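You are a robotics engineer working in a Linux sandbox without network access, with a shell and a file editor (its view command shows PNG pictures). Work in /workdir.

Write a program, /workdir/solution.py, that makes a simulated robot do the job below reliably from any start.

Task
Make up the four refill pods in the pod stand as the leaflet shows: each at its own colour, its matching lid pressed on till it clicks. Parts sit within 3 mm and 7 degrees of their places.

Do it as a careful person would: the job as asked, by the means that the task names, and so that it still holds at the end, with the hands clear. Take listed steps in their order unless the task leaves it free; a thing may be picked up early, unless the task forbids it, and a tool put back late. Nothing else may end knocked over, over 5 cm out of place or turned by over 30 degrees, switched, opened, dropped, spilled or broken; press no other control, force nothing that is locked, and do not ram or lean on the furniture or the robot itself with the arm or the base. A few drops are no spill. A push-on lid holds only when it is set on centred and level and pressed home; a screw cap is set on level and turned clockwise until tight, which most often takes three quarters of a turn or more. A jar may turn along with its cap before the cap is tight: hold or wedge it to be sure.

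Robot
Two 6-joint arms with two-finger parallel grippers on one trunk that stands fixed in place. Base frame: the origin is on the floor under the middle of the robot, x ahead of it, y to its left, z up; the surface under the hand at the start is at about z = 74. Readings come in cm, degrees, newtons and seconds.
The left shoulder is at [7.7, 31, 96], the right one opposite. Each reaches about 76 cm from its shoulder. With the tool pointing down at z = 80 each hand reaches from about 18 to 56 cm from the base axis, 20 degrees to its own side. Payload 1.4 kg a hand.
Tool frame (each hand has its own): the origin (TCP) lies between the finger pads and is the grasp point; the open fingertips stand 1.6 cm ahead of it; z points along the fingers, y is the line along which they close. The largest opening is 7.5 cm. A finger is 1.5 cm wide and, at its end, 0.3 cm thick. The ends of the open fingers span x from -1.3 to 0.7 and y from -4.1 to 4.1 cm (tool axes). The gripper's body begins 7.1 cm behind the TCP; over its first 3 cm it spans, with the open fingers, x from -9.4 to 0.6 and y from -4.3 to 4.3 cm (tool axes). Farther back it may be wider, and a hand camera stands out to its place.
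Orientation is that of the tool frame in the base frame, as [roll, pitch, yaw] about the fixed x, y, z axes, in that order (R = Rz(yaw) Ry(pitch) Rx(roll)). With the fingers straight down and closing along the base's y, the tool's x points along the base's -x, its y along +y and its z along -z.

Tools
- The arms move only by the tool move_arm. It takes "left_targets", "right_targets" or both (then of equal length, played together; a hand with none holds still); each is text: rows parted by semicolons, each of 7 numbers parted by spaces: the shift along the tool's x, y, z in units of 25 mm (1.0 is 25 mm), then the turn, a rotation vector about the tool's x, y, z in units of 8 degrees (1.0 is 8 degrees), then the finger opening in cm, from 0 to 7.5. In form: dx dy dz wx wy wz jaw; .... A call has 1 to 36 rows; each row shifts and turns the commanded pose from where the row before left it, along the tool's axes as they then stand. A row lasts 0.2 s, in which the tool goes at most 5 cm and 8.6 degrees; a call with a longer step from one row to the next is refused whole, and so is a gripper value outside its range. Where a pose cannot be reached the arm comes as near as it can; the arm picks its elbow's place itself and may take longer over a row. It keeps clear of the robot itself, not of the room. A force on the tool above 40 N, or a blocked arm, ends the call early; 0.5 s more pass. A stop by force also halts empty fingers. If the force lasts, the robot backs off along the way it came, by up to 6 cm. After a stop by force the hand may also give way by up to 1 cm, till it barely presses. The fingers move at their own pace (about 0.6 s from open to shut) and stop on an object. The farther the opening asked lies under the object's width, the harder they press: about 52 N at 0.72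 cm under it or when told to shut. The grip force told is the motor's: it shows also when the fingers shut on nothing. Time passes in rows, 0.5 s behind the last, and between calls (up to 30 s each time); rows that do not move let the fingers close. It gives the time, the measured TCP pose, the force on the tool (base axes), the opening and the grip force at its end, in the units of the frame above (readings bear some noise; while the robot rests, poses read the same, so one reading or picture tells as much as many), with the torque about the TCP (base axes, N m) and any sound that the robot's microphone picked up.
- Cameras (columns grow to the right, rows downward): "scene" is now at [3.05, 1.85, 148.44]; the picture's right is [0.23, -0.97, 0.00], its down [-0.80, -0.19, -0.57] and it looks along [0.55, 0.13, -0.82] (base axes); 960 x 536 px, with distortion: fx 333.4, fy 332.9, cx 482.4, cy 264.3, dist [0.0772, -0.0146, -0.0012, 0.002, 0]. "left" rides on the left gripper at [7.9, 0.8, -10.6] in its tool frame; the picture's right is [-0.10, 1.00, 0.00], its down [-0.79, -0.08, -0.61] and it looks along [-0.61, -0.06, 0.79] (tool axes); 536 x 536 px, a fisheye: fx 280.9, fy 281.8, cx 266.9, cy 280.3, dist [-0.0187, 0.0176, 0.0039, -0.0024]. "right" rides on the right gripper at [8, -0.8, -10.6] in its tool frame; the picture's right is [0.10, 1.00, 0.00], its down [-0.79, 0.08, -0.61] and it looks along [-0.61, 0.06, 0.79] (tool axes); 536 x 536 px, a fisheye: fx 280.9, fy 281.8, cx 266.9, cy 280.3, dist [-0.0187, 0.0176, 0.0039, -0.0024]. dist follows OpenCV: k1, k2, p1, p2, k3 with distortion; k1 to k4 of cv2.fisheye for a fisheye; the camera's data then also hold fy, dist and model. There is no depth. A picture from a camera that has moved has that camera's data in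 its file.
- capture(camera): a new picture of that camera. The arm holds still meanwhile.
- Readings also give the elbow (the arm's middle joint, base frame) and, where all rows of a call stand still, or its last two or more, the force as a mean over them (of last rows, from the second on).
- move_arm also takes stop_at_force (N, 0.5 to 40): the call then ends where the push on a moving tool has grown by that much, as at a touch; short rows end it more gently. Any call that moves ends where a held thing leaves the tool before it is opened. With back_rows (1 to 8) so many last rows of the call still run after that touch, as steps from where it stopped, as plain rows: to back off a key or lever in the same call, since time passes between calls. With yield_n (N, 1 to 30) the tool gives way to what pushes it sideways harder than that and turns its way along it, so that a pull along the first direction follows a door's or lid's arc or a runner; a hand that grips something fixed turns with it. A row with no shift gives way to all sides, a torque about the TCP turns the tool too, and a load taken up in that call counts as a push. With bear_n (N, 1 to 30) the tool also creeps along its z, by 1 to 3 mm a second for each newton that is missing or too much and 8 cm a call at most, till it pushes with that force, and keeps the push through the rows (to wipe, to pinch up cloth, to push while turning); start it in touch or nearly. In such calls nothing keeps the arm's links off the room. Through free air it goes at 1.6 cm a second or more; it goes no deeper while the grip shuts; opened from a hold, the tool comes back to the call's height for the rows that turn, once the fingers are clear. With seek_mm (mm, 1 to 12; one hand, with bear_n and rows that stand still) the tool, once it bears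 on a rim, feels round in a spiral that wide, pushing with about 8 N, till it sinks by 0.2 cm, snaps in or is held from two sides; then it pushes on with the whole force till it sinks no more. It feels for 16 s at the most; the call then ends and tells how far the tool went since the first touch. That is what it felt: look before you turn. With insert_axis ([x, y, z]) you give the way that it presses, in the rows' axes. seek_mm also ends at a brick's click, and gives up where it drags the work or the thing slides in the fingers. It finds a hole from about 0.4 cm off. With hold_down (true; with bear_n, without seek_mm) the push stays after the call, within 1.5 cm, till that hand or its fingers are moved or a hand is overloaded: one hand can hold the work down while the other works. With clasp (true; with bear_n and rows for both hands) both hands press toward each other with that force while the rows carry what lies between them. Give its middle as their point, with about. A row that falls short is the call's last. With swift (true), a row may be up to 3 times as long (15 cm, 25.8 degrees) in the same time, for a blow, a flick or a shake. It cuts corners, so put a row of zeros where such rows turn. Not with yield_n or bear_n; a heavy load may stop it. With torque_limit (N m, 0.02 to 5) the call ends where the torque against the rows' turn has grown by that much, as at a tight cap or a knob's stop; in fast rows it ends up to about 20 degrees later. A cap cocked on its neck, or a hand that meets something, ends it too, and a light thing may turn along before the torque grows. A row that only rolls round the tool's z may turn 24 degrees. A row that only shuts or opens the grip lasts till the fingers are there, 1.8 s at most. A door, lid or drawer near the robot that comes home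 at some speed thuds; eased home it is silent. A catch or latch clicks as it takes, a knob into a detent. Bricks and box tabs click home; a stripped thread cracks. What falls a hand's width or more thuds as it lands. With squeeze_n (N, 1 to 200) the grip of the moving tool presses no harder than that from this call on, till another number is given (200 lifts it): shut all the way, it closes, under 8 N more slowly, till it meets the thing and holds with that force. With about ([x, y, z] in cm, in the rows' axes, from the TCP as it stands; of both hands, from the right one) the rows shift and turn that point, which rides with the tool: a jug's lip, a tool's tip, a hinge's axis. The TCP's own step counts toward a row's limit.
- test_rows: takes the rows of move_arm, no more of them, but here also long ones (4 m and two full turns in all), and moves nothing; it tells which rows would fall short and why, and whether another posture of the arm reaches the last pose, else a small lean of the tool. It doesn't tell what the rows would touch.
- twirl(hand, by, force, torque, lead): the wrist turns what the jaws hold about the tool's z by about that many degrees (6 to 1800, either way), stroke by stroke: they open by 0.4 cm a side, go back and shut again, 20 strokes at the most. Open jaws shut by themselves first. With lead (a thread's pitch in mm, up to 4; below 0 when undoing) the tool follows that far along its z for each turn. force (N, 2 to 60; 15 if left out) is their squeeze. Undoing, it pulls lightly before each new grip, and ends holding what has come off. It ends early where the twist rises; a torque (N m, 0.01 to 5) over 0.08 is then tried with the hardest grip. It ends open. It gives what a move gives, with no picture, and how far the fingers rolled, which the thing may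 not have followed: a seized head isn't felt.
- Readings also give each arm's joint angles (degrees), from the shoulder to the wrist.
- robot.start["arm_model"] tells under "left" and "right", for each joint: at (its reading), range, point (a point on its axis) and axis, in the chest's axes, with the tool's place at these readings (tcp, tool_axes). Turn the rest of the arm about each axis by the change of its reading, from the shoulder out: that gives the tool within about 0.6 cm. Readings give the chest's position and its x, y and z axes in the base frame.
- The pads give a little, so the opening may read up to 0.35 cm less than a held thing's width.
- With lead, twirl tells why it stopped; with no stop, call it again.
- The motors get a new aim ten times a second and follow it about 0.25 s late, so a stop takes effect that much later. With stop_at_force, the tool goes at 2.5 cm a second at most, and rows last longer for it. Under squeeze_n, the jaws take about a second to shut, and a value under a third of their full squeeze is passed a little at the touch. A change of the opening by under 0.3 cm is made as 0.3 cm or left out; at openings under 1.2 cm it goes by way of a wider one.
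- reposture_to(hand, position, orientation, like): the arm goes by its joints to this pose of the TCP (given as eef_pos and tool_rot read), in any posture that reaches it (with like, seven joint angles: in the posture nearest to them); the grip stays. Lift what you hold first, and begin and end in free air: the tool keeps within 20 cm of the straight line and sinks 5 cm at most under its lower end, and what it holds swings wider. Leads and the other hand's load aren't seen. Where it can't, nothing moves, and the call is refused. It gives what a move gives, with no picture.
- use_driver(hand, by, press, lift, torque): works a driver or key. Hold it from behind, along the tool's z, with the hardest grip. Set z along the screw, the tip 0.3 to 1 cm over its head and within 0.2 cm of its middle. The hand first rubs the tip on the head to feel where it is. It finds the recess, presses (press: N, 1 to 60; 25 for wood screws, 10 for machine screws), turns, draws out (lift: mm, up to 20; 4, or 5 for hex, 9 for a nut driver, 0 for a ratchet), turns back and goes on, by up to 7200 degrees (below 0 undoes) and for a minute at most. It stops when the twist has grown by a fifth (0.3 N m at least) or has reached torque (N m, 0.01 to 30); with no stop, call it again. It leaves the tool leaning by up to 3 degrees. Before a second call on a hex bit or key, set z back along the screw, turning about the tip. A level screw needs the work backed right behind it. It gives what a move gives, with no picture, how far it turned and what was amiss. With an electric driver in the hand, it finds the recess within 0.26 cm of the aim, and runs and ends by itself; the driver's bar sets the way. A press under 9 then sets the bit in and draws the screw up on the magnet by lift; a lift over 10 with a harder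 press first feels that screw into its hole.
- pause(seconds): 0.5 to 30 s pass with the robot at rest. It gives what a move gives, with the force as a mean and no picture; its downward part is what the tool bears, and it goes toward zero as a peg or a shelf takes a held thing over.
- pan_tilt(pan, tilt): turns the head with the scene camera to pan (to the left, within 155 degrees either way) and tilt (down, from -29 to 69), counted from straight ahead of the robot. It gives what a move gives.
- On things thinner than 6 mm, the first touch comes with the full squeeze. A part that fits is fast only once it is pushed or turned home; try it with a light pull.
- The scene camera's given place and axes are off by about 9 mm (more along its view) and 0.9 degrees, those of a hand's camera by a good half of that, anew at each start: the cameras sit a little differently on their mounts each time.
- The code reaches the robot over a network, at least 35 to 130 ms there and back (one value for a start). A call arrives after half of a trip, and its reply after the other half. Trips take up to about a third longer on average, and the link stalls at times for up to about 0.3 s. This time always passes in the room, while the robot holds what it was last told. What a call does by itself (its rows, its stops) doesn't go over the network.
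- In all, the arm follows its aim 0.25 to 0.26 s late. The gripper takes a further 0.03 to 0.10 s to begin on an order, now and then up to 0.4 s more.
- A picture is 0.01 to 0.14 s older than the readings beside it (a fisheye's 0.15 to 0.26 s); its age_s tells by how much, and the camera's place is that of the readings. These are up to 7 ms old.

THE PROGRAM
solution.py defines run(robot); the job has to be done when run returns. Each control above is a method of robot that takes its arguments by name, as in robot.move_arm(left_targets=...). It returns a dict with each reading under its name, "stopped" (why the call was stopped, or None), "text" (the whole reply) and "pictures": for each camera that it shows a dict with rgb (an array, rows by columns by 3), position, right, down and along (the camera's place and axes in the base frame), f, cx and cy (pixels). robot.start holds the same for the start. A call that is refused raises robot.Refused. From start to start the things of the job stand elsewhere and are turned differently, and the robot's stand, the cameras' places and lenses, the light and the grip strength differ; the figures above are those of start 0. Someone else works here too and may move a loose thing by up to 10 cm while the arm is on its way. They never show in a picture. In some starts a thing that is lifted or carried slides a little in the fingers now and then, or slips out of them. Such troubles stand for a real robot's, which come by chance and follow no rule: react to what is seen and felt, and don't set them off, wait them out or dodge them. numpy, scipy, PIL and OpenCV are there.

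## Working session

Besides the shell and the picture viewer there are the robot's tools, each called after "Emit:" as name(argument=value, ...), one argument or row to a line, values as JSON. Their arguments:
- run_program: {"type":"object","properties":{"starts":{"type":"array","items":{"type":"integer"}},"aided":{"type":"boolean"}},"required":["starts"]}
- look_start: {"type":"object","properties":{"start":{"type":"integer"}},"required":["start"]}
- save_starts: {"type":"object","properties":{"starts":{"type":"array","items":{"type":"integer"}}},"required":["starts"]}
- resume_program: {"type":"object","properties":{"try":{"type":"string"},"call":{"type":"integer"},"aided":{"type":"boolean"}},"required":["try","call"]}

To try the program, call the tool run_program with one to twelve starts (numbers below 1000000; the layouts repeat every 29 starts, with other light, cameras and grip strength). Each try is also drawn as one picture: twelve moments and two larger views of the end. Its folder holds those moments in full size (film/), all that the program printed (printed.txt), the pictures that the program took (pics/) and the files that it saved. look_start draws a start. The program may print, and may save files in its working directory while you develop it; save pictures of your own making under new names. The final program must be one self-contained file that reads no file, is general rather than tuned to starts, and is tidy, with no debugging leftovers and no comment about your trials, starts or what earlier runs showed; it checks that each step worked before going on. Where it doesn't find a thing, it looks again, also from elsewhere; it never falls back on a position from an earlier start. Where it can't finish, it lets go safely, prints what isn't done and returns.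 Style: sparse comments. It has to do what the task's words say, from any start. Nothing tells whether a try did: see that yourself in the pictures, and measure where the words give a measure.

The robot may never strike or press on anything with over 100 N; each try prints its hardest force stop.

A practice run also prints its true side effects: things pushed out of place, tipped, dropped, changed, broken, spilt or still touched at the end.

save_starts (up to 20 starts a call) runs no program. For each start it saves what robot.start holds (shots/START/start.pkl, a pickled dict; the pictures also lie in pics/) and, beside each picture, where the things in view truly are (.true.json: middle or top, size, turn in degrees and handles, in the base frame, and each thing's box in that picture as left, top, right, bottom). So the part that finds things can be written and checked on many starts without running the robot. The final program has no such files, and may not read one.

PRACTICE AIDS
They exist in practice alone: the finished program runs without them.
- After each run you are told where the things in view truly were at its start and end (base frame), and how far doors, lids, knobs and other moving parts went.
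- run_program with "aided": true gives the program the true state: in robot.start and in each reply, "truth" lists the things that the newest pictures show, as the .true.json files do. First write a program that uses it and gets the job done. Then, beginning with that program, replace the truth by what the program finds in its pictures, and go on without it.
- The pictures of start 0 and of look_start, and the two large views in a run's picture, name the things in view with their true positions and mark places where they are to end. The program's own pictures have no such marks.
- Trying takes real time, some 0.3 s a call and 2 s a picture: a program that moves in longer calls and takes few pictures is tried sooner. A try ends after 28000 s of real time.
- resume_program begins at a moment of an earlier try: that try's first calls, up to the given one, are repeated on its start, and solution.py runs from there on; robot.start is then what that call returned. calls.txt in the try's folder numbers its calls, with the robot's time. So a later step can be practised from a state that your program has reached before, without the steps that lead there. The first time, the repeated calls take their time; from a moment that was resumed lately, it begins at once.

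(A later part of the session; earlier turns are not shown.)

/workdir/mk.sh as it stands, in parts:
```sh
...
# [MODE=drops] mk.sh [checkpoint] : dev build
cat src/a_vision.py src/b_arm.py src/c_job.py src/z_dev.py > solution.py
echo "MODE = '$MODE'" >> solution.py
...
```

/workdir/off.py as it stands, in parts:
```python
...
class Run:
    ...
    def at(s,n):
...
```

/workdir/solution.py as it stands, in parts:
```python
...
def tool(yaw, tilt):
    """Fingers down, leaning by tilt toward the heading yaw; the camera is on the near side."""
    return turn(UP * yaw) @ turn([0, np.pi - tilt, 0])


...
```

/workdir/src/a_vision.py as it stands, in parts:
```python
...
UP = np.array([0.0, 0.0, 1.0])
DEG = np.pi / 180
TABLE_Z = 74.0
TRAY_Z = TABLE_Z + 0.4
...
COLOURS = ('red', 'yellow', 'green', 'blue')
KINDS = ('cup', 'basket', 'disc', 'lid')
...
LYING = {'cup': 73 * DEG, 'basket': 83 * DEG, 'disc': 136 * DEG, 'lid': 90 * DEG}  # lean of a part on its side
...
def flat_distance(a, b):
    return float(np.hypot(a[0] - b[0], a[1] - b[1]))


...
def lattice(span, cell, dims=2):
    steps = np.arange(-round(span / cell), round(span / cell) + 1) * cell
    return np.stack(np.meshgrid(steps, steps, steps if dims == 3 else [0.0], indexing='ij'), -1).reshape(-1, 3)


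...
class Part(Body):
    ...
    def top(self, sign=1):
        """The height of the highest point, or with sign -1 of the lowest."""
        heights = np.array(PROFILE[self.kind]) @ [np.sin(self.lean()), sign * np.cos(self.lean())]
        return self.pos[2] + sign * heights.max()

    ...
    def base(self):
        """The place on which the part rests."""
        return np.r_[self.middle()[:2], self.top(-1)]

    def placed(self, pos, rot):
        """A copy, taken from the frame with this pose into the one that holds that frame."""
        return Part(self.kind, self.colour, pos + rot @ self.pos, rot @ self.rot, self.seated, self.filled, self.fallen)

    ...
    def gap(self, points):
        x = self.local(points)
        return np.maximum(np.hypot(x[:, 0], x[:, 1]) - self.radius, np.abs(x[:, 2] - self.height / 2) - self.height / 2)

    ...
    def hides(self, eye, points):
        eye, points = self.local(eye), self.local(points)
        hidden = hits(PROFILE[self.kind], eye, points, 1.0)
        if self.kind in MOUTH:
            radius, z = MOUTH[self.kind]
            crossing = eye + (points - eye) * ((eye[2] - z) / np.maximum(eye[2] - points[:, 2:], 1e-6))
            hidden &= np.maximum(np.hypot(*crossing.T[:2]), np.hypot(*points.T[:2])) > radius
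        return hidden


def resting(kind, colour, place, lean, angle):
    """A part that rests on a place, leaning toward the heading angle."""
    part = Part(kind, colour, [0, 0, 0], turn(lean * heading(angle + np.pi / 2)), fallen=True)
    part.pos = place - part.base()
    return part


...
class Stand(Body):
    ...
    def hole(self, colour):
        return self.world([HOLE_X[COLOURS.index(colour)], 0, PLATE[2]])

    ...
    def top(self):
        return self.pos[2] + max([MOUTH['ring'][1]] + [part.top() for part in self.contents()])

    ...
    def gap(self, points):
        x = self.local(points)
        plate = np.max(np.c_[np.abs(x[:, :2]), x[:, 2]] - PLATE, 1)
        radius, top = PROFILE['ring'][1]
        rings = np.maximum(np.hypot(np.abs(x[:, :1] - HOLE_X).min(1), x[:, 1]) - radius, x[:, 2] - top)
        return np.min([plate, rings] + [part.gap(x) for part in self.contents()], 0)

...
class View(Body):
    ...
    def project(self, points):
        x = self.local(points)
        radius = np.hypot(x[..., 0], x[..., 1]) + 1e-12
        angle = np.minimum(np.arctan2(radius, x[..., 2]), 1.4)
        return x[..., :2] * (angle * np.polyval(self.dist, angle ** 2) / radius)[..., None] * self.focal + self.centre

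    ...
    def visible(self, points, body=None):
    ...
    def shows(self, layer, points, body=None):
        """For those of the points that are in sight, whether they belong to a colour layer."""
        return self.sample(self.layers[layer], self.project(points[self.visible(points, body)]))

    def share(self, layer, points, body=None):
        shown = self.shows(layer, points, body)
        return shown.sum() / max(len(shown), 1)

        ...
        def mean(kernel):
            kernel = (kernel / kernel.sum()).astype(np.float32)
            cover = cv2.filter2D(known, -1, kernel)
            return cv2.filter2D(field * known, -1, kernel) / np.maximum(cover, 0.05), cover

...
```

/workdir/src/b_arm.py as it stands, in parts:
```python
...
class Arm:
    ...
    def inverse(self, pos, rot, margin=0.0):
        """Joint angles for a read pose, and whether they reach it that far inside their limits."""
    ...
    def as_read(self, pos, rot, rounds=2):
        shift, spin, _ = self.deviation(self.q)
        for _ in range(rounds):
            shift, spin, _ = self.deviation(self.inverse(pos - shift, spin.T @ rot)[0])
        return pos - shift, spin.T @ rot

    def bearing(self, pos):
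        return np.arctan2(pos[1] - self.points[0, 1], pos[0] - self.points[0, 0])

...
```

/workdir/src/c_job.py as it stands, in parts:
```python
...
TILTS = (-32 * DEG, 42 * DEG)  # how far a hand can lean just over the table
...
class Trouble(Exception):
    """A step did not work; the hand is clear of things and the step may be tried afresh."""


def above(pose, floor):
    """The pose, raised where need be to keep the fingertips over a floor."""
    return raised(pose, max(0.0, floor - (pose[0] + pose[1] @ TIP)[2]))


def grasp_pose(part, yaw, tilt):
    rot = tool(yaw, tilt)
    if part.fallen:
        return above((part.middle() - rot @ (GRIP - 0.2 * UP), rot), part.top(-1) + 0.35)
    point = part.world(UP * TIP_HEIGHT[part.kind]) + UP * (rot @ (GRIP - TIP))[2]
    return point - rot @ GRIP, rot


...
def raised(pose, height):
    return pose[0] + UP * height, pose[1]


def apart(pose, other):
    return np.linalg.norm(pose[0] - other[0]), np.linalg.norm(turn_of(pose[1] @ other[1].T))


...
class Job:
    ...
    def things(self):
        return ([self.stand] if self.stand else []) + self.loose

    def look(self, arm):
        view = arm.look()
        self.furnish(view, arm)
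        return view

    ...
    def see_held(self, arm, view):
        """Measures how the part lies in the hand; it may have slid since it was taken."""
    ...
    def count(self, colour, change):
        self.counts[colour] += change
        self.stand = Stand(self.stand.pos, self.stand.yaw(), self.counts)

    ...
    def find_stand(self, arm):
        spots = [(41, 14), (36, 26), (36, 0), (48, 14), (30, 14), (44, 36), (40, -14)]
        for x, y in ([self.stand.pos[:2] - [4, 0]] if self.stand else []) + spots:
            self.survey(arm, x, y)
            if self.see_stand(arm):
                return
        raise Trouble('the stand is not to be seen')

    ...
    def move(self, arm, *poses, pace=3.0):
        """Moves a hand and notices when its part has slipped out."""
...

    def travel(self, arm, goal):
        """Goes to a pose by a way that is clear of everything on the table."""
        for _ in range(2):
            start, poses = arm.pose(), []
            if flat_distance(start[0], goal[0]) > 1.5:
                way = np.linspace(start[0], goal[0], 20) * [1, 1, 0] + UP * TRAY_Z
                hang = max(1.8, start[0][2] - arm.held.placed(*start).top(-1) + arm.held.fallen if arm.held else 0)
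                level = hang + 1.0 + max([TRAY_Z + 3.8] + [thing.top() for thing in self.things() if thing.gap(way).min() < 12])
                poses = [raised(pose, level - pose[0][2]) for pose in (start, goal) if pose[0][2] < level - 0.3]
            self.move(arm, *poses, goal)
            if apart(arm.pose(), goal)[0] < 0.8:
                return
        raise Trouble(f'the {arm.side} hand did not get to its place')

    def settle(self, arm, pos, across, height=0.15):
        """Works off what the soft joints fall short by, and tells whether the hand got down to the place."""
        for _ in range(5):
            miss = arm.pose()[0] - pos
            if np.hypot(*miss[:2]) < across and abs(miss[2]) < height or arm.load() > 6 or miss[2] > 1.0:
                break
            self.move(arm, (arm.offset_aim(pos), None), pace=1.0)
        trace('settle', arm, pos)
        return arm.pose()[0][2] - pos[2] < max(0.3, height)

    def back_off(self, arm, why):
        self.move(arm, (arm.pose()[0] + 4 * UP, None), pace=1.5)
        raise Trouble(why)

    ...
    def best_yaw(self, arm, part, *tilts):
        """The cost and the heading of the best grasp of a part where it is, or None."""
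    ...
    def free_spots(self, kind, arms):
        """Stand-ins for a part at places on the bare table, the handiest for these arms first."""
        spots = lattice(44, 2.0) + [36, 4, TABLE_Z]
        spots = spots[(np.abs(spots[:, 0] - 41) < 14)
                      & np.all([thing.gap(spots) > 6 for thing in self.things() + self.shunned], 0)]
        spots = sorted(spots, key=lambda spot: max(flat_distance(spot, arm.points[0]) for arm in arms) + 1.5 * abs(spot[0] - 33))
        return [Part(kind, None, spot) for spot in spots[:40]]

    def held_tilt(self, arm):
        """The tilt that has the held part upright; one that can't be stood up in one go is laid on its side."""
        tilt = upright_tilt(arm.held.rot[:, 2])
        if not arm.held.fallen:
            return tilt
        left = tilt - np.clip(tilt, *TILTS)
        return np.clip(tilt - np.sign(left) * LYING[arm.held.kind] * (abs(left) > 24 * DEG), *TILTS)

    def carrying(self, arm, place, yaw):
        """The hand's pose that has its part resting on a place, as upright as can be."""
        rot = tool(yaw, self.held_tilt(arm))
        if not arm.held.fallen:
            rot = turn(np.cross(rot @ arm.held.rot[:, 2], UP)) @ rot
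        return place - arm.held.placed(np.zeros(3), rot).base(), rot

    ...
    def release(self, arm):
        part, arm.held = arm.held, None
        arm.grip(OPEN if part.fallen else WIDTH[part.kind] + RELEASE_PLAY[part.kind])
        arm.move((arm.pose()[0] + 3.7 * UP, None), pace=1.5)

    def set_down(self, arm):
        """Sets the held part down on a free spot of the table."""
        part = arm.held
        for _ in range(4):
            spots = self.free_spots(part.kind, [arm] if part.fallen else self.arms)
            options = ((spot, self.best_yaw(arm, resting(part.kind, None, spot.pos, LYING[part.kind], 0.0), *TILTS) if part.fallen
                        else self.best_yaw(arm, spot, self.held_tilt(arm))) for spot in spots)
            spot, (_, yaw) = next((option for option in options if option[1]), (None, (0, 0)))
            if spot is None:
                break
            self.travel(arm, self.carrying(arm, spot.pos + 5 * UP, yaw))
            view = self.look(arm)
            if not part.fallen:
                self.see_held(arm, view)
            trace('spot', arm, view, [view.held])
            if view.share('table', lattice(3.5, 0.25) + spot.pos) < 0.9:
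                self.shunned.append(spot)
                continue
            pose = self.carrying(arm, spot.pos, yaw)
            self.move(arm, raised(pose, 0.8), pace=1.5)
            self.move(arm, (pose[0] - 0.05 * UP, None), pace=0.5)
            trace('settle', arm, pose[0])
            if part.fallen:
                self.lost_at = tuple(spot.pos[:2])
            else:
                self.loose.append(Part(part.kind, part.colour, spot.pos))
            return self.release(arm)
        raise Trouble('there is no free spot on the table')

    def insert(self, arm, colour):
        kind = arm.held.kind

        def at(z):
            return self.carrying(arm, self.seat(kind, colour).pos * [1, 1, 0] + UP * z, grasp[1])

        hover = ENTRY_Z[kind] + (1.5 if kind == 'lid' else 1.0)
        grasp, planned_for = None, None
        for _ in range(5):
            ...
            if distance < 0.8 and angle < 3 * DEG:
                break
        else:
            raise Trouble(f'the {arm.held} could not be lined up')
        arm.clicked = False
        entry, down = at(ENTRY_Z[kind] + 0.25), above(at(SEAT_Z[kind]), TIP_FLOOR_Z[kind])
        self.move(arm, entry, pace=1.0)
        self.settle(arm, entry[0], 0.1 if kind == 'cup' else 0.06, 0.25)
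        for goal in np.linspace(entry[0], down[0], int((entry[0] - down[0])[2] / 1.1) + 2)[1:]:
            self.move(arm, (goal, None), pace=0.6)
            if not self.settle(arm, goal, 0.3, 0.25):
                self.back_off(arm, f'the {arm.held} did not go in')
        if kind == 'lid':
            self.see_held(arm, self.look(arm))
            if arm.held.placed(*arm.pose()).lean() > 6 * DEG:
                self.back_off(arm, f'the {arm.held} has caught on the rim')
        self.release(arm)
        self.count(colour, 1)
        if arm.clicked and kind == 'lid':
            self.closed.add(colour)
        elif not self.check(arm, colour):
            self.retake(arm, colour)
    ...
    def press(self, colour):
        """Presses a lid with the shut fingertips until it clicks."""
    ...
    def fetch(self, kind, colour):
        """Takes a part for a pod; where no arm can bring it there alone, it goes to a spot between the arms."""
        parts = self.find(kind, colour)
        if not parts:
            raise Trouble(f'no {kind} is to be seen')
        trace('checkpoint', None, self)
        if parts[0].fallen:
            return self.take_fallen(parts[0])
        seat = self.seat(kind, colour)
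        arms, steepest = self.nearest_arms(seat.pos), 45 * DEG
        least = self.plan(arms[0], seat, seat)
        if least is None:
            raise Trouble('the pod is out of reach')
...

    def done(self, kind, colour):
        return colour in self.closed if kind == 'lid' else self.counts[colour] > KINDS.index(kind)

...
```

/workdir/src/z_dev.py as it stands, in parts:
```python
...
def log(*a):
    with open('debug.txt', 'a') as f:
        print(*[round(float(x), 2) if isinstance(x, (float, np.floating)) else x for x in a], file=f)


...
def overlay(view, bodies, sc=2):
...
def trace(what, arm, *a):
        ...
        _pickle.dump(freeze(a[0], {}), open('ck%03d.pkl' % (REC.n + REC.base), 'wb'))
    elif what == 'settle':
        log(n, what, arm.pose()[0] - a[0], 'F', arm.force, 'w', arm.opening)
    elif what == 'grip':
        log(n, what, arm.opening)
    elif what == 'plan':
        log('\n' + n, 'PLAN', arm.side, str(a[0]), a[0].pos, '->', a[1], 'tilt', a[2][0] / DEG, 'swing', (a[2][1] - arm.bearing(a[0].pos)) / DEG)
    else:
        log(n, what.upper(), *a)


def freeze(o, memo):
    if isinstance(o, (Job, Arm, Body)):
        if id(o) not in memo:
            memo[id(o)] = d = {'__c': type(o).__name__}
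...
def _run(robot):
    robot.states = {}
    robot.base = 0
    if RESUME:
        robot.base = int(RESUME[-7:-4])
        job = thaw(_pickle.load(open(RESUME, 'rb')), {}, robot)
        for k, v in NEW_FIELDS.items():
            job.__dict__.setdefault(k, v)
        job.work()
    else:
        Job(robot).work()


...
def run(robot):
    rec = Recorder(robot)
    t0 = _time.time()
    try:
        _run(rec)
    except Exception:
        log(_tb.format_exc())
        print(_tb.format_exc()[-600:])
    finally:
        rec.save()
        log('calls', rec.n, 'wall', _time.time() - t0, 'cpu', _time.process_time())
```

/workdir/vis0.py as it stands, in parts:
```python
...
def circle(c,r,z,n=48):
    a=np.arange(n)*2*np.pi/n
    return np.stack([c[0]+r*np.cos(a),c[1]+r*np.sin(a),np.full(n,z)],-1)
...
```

View /workdir/runs/016_start24/film.png

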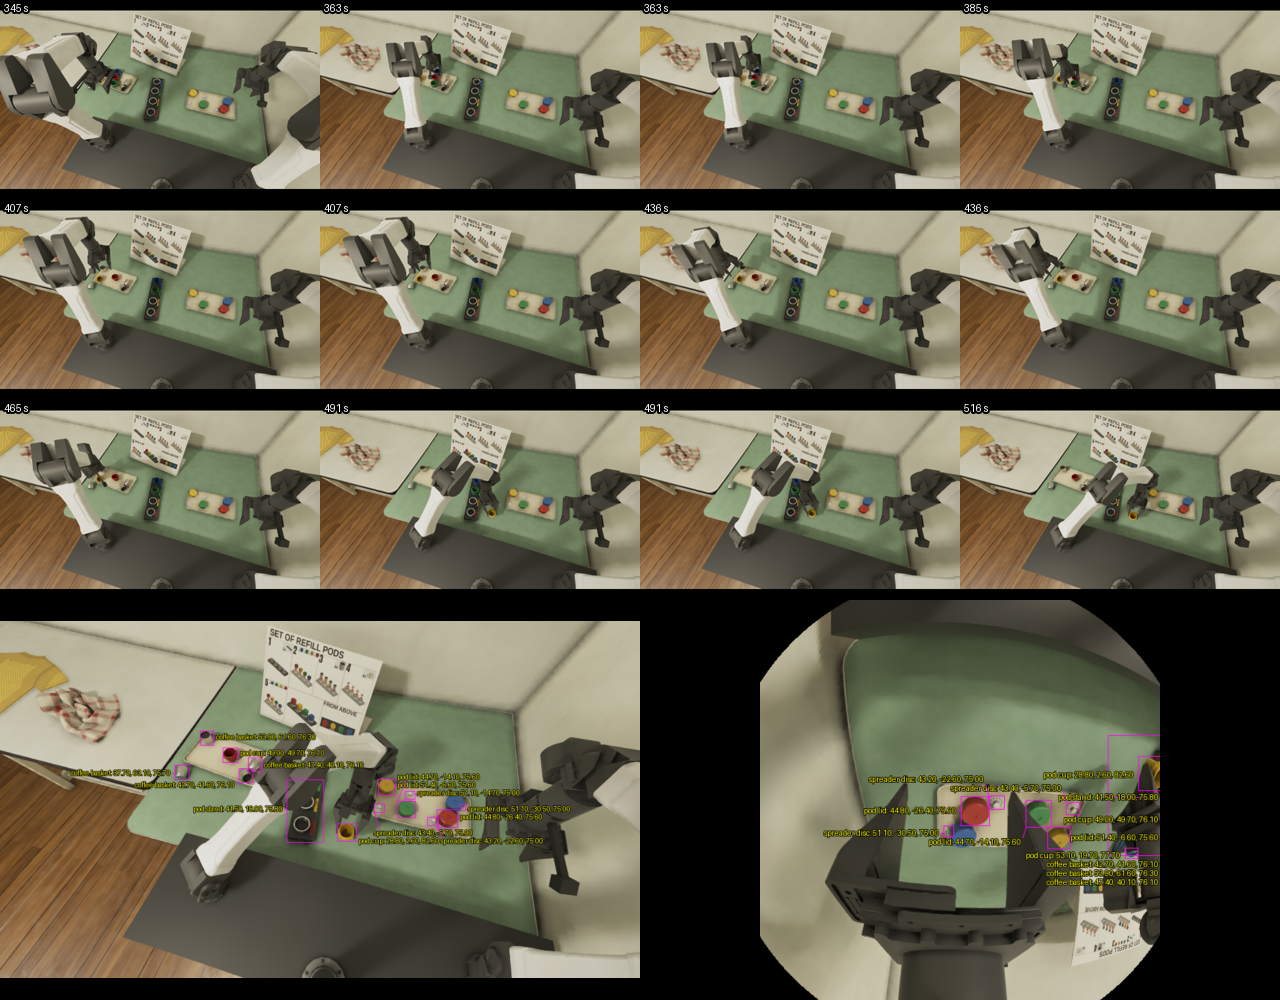

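```bash
cd /workdir && cat > tmp/t40.py <<'E'
import sys; sys.path.insert(0,'/workdir')
from off import *
r=Run('016_start24'); ims=[]
for n in (21,24,30):
    job,arm=r.at(n); v=job.look(arm); spot=v.held.base()*[1,1,0]+UP*TABLE_Z
    P=lattice(3.5,.25)+spot; ok=v.visible(P); print(ok.mean(),v.share('table',P))
    im=overlay(v,[v.held],1)
    for p,t in zip(v.project(P[ok]),v.shows('table',P)): cv2.circle(im,tuple(p.astype(int)),1,(0,255,0) if t else (0,0,255),-1)
    ims.append(im)
cv2.imwrite('/workdir/tmp/a.png',np.hstack(ims))
print(arm.q/DEG, r.rec[31][2]['left_joint angles'])
job.shunned.append(Part('cup',None,[32,4,74]))
spots=job.free_spots('cup',[arm])
for s in spots:
    o=job.best_yaw(arm,resting('cup',None,s.pos,LYING['cup'],0.),*TILTS)
    if o:
        print(s.pos,(o[1]-arm.bearing(s.pos))/DEG,job.held_tilt(arm)/DEG)
        for pose in (grasp_pose(resting('cup',None,s.pos,LYING['cup'],0.),o[1],TILTS[0]),job.carrying(arm,s.pos+5*UP,o[1])):
            for z in (0,4,8): q,ok=arm.inverse(*arm.as_read(pose[0]+UP*z,pose[1])); print(pose[0]+UP*z,q/DEG,ok)
        break
E
python tmp/t40.py
```

```text
0.38525564803804996 0.39197530864197533
0.3745541022592152 0.3873015873015873
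0.3816884661117717 0.3987538940809969
[28.1 48.8 86.2 64.  63.9 56.9] [35.2, 60.5, 0.0, 59.6, 87.7, 70.9, 35.6]
[28. -4. 74.] -82.02081747547162 -30.519014421048176
[27.68 -4.27 77.04] [ 73.62  60.63  75.1   62.35 119.04 -61.68] True
[27.68 -4.27 81.04] [ 73.62  55.9   74.33  67.87 119.04 -61.68] True
[27.68 -4.27 85.04] [ 73.62  52.02  71.92  74.15 119.03 -61.68] True
[27.78 -4.19 81.43] [ 73.12  54.4   75.36  67.28 117.85 -62.61] True
[27.78 -4.19 85.43] [ 73.12  50.65  72.68  73.71 117.85 -62.61] True
[27.78 -4.19 89.43] [ 73.12  47.92  68.24  80.88 117.85 -62.61] True
```

View /workdir/tmp/a.png

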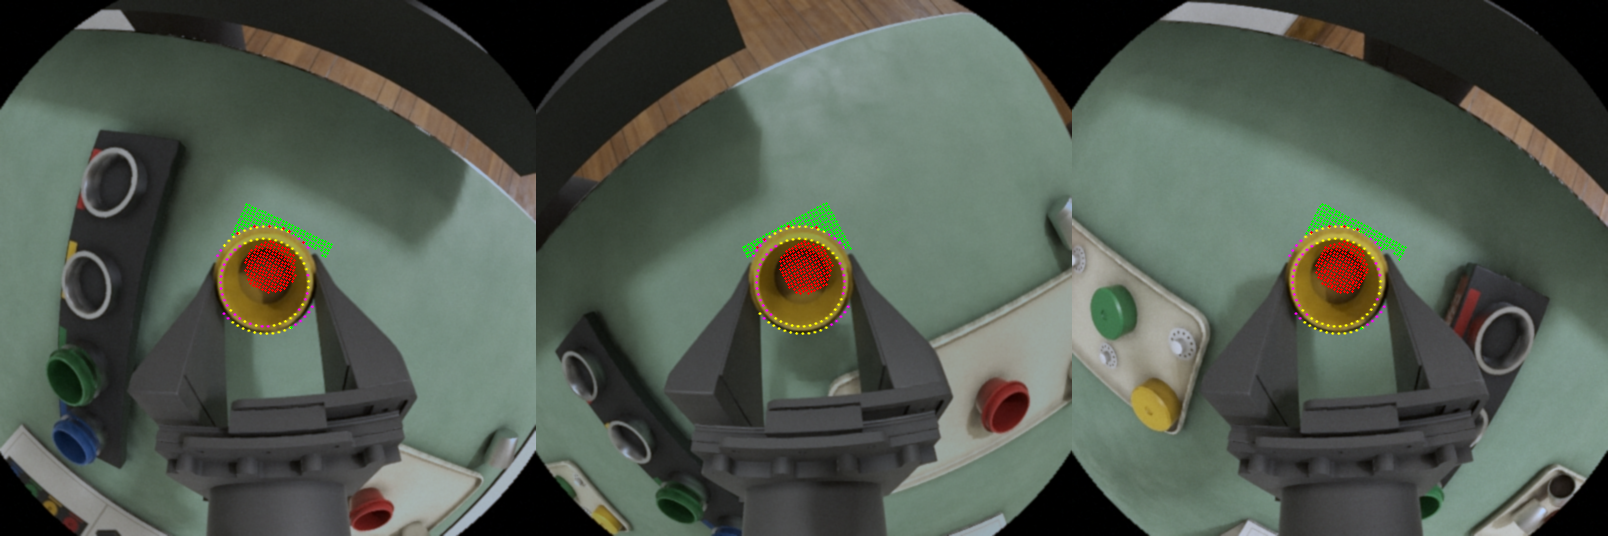

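```bash
cd /workdir && python - <<'E'
def rep(a,b):
    global s
    assert s.count(a)==1,(s.count(a),a)
    s=s.replace(a,b)
def between(a,b,new):
    global s
    i=s.index(a); j=s.index(b,i) if b else len(s); s=s[:i]+new+s[j:]
s=open('src/a_vision.py').read()
rep("""            hidden &= np.maximum(np.hypot(*crossing.T[:2]), np.hypot(*points.T[:2])) > radius
""","""            hidden &= (np.maximum(np.hypot(*crossing.T[:2]), np.hypot(*points.T[:2])) > radius) | (points[:, 2] < 0)
""")
open('src/a_vision.py','w').write(s)
s=open('src/c_job.py').read()
between("    def travel(","    def settle(",'''    def travel(self, arm, goal):
        """Goes to a pose by a way that is clear of everything on the table."""
        for _ in range(2):
            start, poses = arm.pose(), []
            if flat_distance(start[0], goal[0]) > 1.5 or apart(start, goal)[1] > 20 * DEG:
                way = np.linspace(start[0], goal[0], 20) * [1, 1, 0] + UP * TRAY_Z
                tops = [TRAY_Z + 3.8] + [thing.top() for thing in self.things() if thing.gap(way).min() < 12]
                hang = start[0][2] - arm.held.placed(*start).top(-1) + arm.held.fallen if arm.held else 0
                poses = [raised(pose, max(0.0, max(tops) + max(1.8, hang) + 1.0 - pose[0][2])) for pose in (start, goal)]
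                if max(start[1][2, 0], goal[1][2, 0]) > 0.15:  # fingers that point back leave the wrist no room to swing
                    poses[1:1] = [(pos, tool(np.arctan2(-rot[0, 1], rot[1, 1]), 8 * DEG)) for pos, rot in poses]
            self.move(arm, *poses, goal)
            if apart(arm.pose(), goal)[0] < 0.8:
                return
        raise Trouble(f'the {arm.side} hand did not get to its place')

''')
rep("""    def back_off(""",'''    def lower(self, arm, start, end):
        """Goes down in short steps, and tells whether nothing was in the way."""
        for goal in np.linspace(start, end, int((start[2] - end[2]) / 1.1) + 2)[1:]:
            self.move(arm, (goal, None), pace=0.6)
            if not self.settle(arm, goal, 0.3, 0.25):
                return False
        return True

    def back_off(''')
between("        for goal in np.linspace(entry[0], down[0]","        if kind == 'lid':\n            self.see_held","""        if not self.lower(arm, entry[0], down[0]):
            self.back_off(arm, f'the {arm.held} did not go in')
""")
between("    def set_down(","    def insert(",'''    def set_down(self, arm):
        """Sets the held part down on a free spot of the table."""
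        part = arm.held
        for _ in range(4):
            spot, yaw = self.best_spot(arm)
            self.shunned.append(spot)
            self.travel(arm, self.carrying(arm, spot.pos + 5 * UP, yaw))
            view = self.look(arm)
            if not part.fallen:
                self.see_held(arm, view)
            trace('spot', arm, view, [view.held])
            if view.share('table', lattice(3.5, 0.25) + spot.pos) > 0.85:
                break
        else:
            raise Trouble('there is no free spot on the table')
        self.shunned.remove(spot)
        pose = self.carrying(arm, spot.pos, yaw)
        self.move(arm, raised(pose, 0.8), pace=1.5)
        self.move(arm, (pose[0] - 0.05 * UP, None), pace=0.5)
        trace('settle', arm, pose[0])
        self.release(arm)
        if part.fallen:
            self.lost_at = tuple(spot.pos[:2])
        else:
            self.loose.append(Part(part.kind, part.colour, spot.pos))

    def let_go(self, arm):
        """Puts the held part on a free spot or, failing that, gently on what is below it."""
        if arm.held:
            self.attempt(self.set_down, arm)
        if arm.held:
            pos, rot = arm.pose()
            self.lower(arm, pos, pos - UP * (arm.held.placed(pos, rot).top(-1) - TABLE_Z))
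            self.release(arm)

''')
rep("""    def held_tilt(self""",'''    def best_spot(self, arm):
        """A spot for the held part and the heading to set it down with; a fallen one needs room for any tilt."""
        part = arm.held
        for spot in self.free_spots(part.kind, [arm] if part.fallen else self.arms):
            if part.fallen:
                grasp = self.best_yaw(arm, resting(part.kind, None, spot.pos, LYING[part.kind], 0.0), *TILTS)
            else:
                grasp = self.best_yaw(arm, spot, self.held_tilt(arm))
            if grasp:
                return spot, grasp[1]
        raise Trouble('there is no free spot on the table')

    def held_tilt(self''')
rep("""            raise Trouble(f'no {kind} is to be seen')""","""            raise Missing(f'no {kind} is to be seen')""")
rep("""        raise Trouble('the stand is not to be seen')""","""        raise Missing('the stand is not to be seen')""")
rep('''may be tried afresh."""

''','''may be tried afresh."""
    weight = 1


class Missing(Trouble):
    """A search all over the table was in vain."""
    weight = 3

''')
between("    def done(",None,'''    # The job

    def done(self, kind, colour):
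        return colour in self.closed if kind == 'lid' else self.counts[colour] > KINDS.index(kind)

    def attempt(self, action, *args):
        """Runs an action and returns the weight of its trouble, if any."""
        try:
            action(*args)
        except Exception as trouble:
            print(f'Trouble: {trouble}')
            trace('trouble', None, trouble)
            return getattr(trouble, 'weight', 2)
        return 0

    def advance(self, kind, colour):
        arm = self.active
        if self.counts[colour] == len(KINDS):
            self.press(colour)
        elif not arm.held:
            self.fetch(kind, colour)
        elif arm.held.fallen:
            self.set_down(arm)
        else:
            self.insert(arm, colour)

    def complete(self, kind, colour):
        """Does one step of the leaflet for one pod, trying afresh after each trouble."""
        troubles = 0
        for _ in range(30):
            if self.done(kind, colour) or troubles > 7:
                break
            troubles += self.attempt(self.advance, kind, colour)
        self.let_go(self.active)

    def work(self):
        if not self.stand:
            self.find_stand(self.active)
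        for step, kind in enumerate(KINDS):
            for colour in sorted(COLOURS, key=lambda c: -flat_distance(self.stand.hole(c), self.arms[0].points[0])):
                if self.counts[colour] >= step:
                    self.attempt(self.complete, kind, colour)

    def finish(self):
        self.attempt(self.let_go, self.active)
        self.attempt(self.park, self.active)
        for colour in COLOURS:
            lacking = [kind for kind in KINDS if not self.done(kind, colour)]
            print(f'{colour} pod: ' + (f'not done: {", ".join(lacking)}' if lacking else 'made up, lid clicked'))


def run(robot):
    job = Job(robot)
    job.attempt(job.work)
    job.finish()
''')
open('src/c_job.py','w').write(s)
s=open('src/z_dev.py').read()
rep("""        job.work()
    else:
        Job(robot).work()
""","""    else:
        job = Job(robot)
    job.attempt(job.work)
    job.finish()
""")
rep("""    else:
        log(n, what.upper(), *a)
""","""    else:
        log(n, what.upper(), *a)
        if what == 'trouble' and not isinstance(a[0], Trouble):
            log(_tb.format_exc())
            raise SystemExit(_tb.format_exc()[-400:])
""")
rep("    except Exception:\n        log(_tb.format_exc())","    except BaseException:\n        log(_tb.format_exc())")
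open('src/z_dev.py','w').write(s)
E
./mk.sh runs/015_start24/ck212.pkl; python -m pyflakes solution.py 2>&1 | head
```

```text
python3.13: No module named pyflakes
```

Emit:
resume_program(
  try="015_start24",
  call=212,
  aided=true,
)

```text
start 24: the program ran to its end; ended at 1941 s after 714 calls; force stops 0; side effects: none; picture: runs/017_start24/film.png
truly, at the start (base frame, cm): pod stand middle [41.5, 18.0, 75.8], turned 8.0 degrees; pod cup middle [51.2, 38.9, 76.1], turned -7.0 degrees; coffee basket middle [45.5, 54.9, 76.3], turned -7.0 degrees; spreader disc middle [43.5, -7.1, 75.0], turned 0.0 degrees; pod cup middle [46.3, 62.5, 76.1], turned -7.0 degrees; coffee basket middle [43.7, 39.8, 76.3], turned -7.0 degrees; spreader disc middle [43.5, -22.3, 75.0], turned 0.0 degrees; pod cup middle [44.1, 48.3, 76.1], turned -110.0 degrees; coffee basket middle [53.9, 61.6, 76.3], turned -7.0 degrees; spreader disc middle [51.1, -14.7, 75.0], turned 0.0 degrees; pod cup middle [53.0, 54.0, 76.1], turned -7.0 degrees; coffee basket middle [52.1, 46.5, 76.3], turned -7.0 degrees; spreader disc middle [51.1, -29.9, 75.0], turned 0.0 degrees; pod lid middle [43.5, -29.9, 75.6], turned 0.0 degrees; pod lid middle [51.1, -7.1, 75.6], turned 0.0 degrees; pod lid middle [43.5, -14.7, 75.6], turned 0.0 degrees
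truly, at the end (base frame, cm): pod stand middle [41.5, 18.0, 75.8], turned 8.0 degrees; pod cup middle [29.9, 16.5, 77.7], turned -46.0 degrees; spreader disc middle [52.9, 19.6, 80.1], turned 37.0 degrees; pod cup middle [37.6, 17.5, 77.7], turned 0.0 degrees; coffee basket middle [29.9, 16.5, 78.2], turned -1.0 degrees; pod cup middle [45.4, 18.5, 77.7], turned -145.0 degrees; coffee basket middle [53.0, 19.7, 78.2], turned -51.0 degrees; pod cup middle [53.0, 19.7, 77.7], turned -25.0 degrees; spreader disc middle [50.9, -29.5, 75.0], turned 4.0 degrees; pod lid middle [44.7, -25.9, 75.6], turned -49.0 degrees; pod lid middle [37.7, 17.5, 80.1], turned 32.0 degrees; pod lid middle [45.4, 18.5, 80.0], turned 37.0 degrees; pod lid middle [49.9, -34.7, 75.8], turned 64.0 degrees; pod lid tray middle [47.1, -17.6, 74.6], turned -90.0 degrees; pod tray middle [48.8, 50.7, 74.6], turned -97.0 degrees
Trouble: the left hand did not get to its place
Trouble: what looked like a fallen disc is none
Trouble: what looked like a fallen disc is none
Trouble: what looked like a fallen disc is none
Trouble: what looked like a fallen disc is none
Trouble: what looked like a fallen disc is none
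Trouble: what looked like a fallen disc is none
Trouble: what looked like a fallen disc is none
Trouble: what looked like a fallen disc is none
Trouble: a lid has left its place
Trouble: the right hand did not get to its place
Trouble: the fingers did not get round the blue lid
Trouble: the right hand did not get to its place
Trouble: there is no free spot on the table
Trouble: there is no free spot on the table
Trouble: there is no free spot on the table
Trouble: there is no free spot on the table
Trouble: there is no free spot on the table
red pod: not done: disc, lid
yellow pod: made up, lid clicked
green pod: made up, lid clicked
blue pod: not done: lid
```

```bash
cd /workdir && grep -E "fallen|PLAN|TROUBLE|spot|grip|reach|stopped" runs/017_start24/debug.txt | cut -c1-150 | sed 's/  */ /g' | awk -F'[# ]' '{print}' | head -62
```

```text
#6 fallen yellow cup [46.41 60.58 76.58] lean 73.0 head -120.0 m 17.07 TRUE [45.3, 60.3] [73.2, 80.0] tilt 74
#9 fallen yellow cup [46.27 60.9 76.58] lean 73.0 head -120.0 m 21.45 TRUE [45.3, 60.3] [73.2, 80.0] tilt 74
#12 fallen yellow cup [46.53 60.69 76.58] lean 73.0 head -120.0 m 20.63 TRUE [45.3, 60.3] [73.2, 80.0] tilt 74
#12 PLAN left yellow cup [47.36 62.14 76.07] -> up tilt 42.0 swing 22.16
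#15 fallen yellow cup [46.53 60.79 76.58] lean 73.0 head -120.0 m 21.59 TRUE [45.3, 60.3] [73.2, 80.0] tilt 74
#18 grip 4.81
#21 spot yellow cup [31.91 30.04 80.8 ] lean 0.47 head -82.98 m 0.0 TRUE [30.9, 29.7] [78.6, 82.4] tilt 3
#28 PLAN left yellow cup [32. 29.84 74.08] -> yellow tilt 8.0 swing 0.0
#34 grip 4.86
#44 PLAN left red cup [50.44 50.22 74.41] -> red tilt 8.0 swing 0.0
#50 grip 4.85
#60 PLAN left basket [55.31 62.15 74.4 ] -> blue tilt 32.0 swing 0.0
#66 grip 3.66
#87 fallen basket [38.94 63.35 75.62] lean 83.0 head 15.0 m 8.5 TRUE [37.7, 63.1] [73.0, 78.5] tilt 83
#90 fallen basket [38.48 64.07 75.62] lean 83.0 head 30.0 m 7.95 TRUE [37.7, 63.1] [73.0, 78.5] tilt 83
#93 fallen basket [38.93 63.6 75.62] lean 83.0 head 15.0 m 8.83 TRUE [37.7, 63.1] [73.0, 78.5] tilt 83
#93 PLAN left basket [37.11 63.12 75.39] -> up tilt 5.0 swing -31.79
#96 fallen basket [39.03 63.5 75.62] lean 83.0 head 15.0 m 8.86 TRUE [37.7, 63.1] [73.0, 78.5] tilt 83
#99 grip 3.62
#102 spot basket [31.9 29.9 80.66] lean 83.21 head 30.05 m 0.0 TRUE [30.6, 29.5] [78.1, 83.7] tilt 83
#112 fallen basket [31.66 29.82 75.62] lean 83.0 head 30.0 m 10.02 TRUE [30.6, 29.6] [72.9, 78.5] tilt 83
#115 fallen basket [31.74 30.03 75.62] lean 83.0 head 30.0 m 10.97 TRUE [30.6, 29.6] [72.9, 78.5] tilt 83
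#118 fallen basket [31.8 29.84 75.62] lean 83.0 head 30.0 m 10.87 TRUE [30.6, 29.6] [72.9, 78.5] tilt 83
#118 PLAN left basket [30.17 28.9 75.39] -> up tilt -32.0 swing 32.61
#121 fallen basket [31.5 30.04 75.62] lean 83.0 head 30.0 m 9.43 TRUE [30.6, 29.6] [72.9, 78.5] tilt 83
#124 grip 3.62
 #125 ["left hand out of reach, approached as far as the arm can: row 16 (row 16: the arm would meet the robot's body; short by 1.8 cm and 0.0 degre
 #126 ["left hand out of reach, approached as far as the arm can: row 1 (row 1: the arm would meet the robot's body; short by 1.7 cm and 1.0 degrees
#126 TROUBLE the left hand did not get to its place
#129 spot basket [31.99 37.91 80.93] lean 9.28 head 49.64 m 0.0 TRUE [30.7, 37.3] [78.9, 83.5] tilt 10
#136 PLAN left basket [31.51 36.72 74. ] -> green tilt 8.0 swing 0.0
#142 grip 3.68
#160 fallen basket [48.54 40.35 76.02] lean 83.0 head -15.0 m 9.6 TRUE [47.4, 40.1] [73.3, 78.9] tilt 83
#163 fallen basket [48.33 40.42 76.02] lean 83.0 head -15.0 m 7.02 TRUE [47.4, 40.1] [73.3, 78.9] tilt 83
#166 fallen basket [48.59 40.29 76.02] lean 83.0 head -15.0 m 10.43 TRUE [47.4, 40.1] [73.3, 78.9] tilt 83
#166 PLAN left basket [46.77 40.78 75.79] -> up tilt -2.4 swing -29.81
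#169 fallen basket [48.39 40.39 76.02] lean 83.0 head -15.0 m 8.39 TRUE [47.4, 40.1] [73.3, 78.9] tilt 83
#172 grip 3.62
#175 spot basket [31.87 37.91 80.65] lean 83.02 head -25.96 m 0.0 TRUE [31.0, 37.5] [78.1, 83.7] tilt 83
#185 fallen basket [32.22 37.67 75.62] lean 83.0 head -30.0 m 9.73 TRUE [31.0, 37.5] [72.9, 78.5] tilt 83
#188 fallen basket [32.28 38.19 75.62] lean 83.0 head -30.0 m 8.84 TRUE [31.0, 37.5] [72.9, 78.5] tilt 83
#191 fallen basket [32.33 37.79 75.62] lean 83.0 head -30.0 m 6.53 TRUE [31.0, 37.5] [72.9, 78.5] tilt 83
#191 PLAN left basket [30.69 38.74 75.39] -> up tilt -32.0 swing -49.48
#194 fallen basket [32.13 37.89 75.62] lean 83.0 head -30.0 m 7.75 TRUE [31.0, 37.5] [72.9, 78.5] tilt 83
#197 grip 3.62
#200 spot basket [31.7 37.93 81.14] lean 9.27 head -26.33 m 0.0 TRUE [30.2, 37.5] [78.8, 83.4] tilt 10
#207 PLAN left basket [31.33 37.83 74. ] -> yellow tilt 8.0 swing 0.0
#213 grip 3.68
#232 fallen basket [43.81 41.79 76.02] lean 83.0 head -135.0 m 6.44 TRUE [42.7, 41.6] [73.7, 78.5] tilt 83
#235 fallen basket [43.95 42.12 76.02] lean 83.0 head -135.0 m 7.78 TRUE [42.7, 41.6] [73.7, 78.5] tilt 83
#238 fallen basket [44.01 41.79 76.02] lean 83.0 head -135.0 m 7.41 TRUE [42.7, 41.6] [73.7, 78.5] tilt 83
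#238 PLAN left basket [45.34 43.13 75.79] -> up tilt 42.0 swing 26.55
#241 fallen basket [44.31 41.89 76.02] lean 83.0 head -135.0 m 13.61 TRUE [42.7, 41.6] [73.7, 78.5] tilt 83
#244 grip 3.6
#247 spot basket [31.93 38.03 81.17] lean 8.48 head -131.91 m 0.0 TRUE [30.7, 37.8] [78.7, 83.4] tilt 11
#254 PLAN left basket [31.98 38.49 74. ] -> red tilt 8.0 swing 0.0
#260 grip 3.67
#274 PLAN left disc [42.25 -5.62 74.33] -> blue tilt 12.0 swing 0.0
#283 grip 1.07
#298 PLAN right disc [ 52.32 -14.95 74.31] -> [32. 0. 74.] tilt 8.0 swing 0.0
#308 grip 1.06
#311 spot disc [31.96 0.1 79.34] lean 0.65 head 32.46 m 0.0 TRUE [32.5, -0.2] [78.5, 79.7] tilt 1
```

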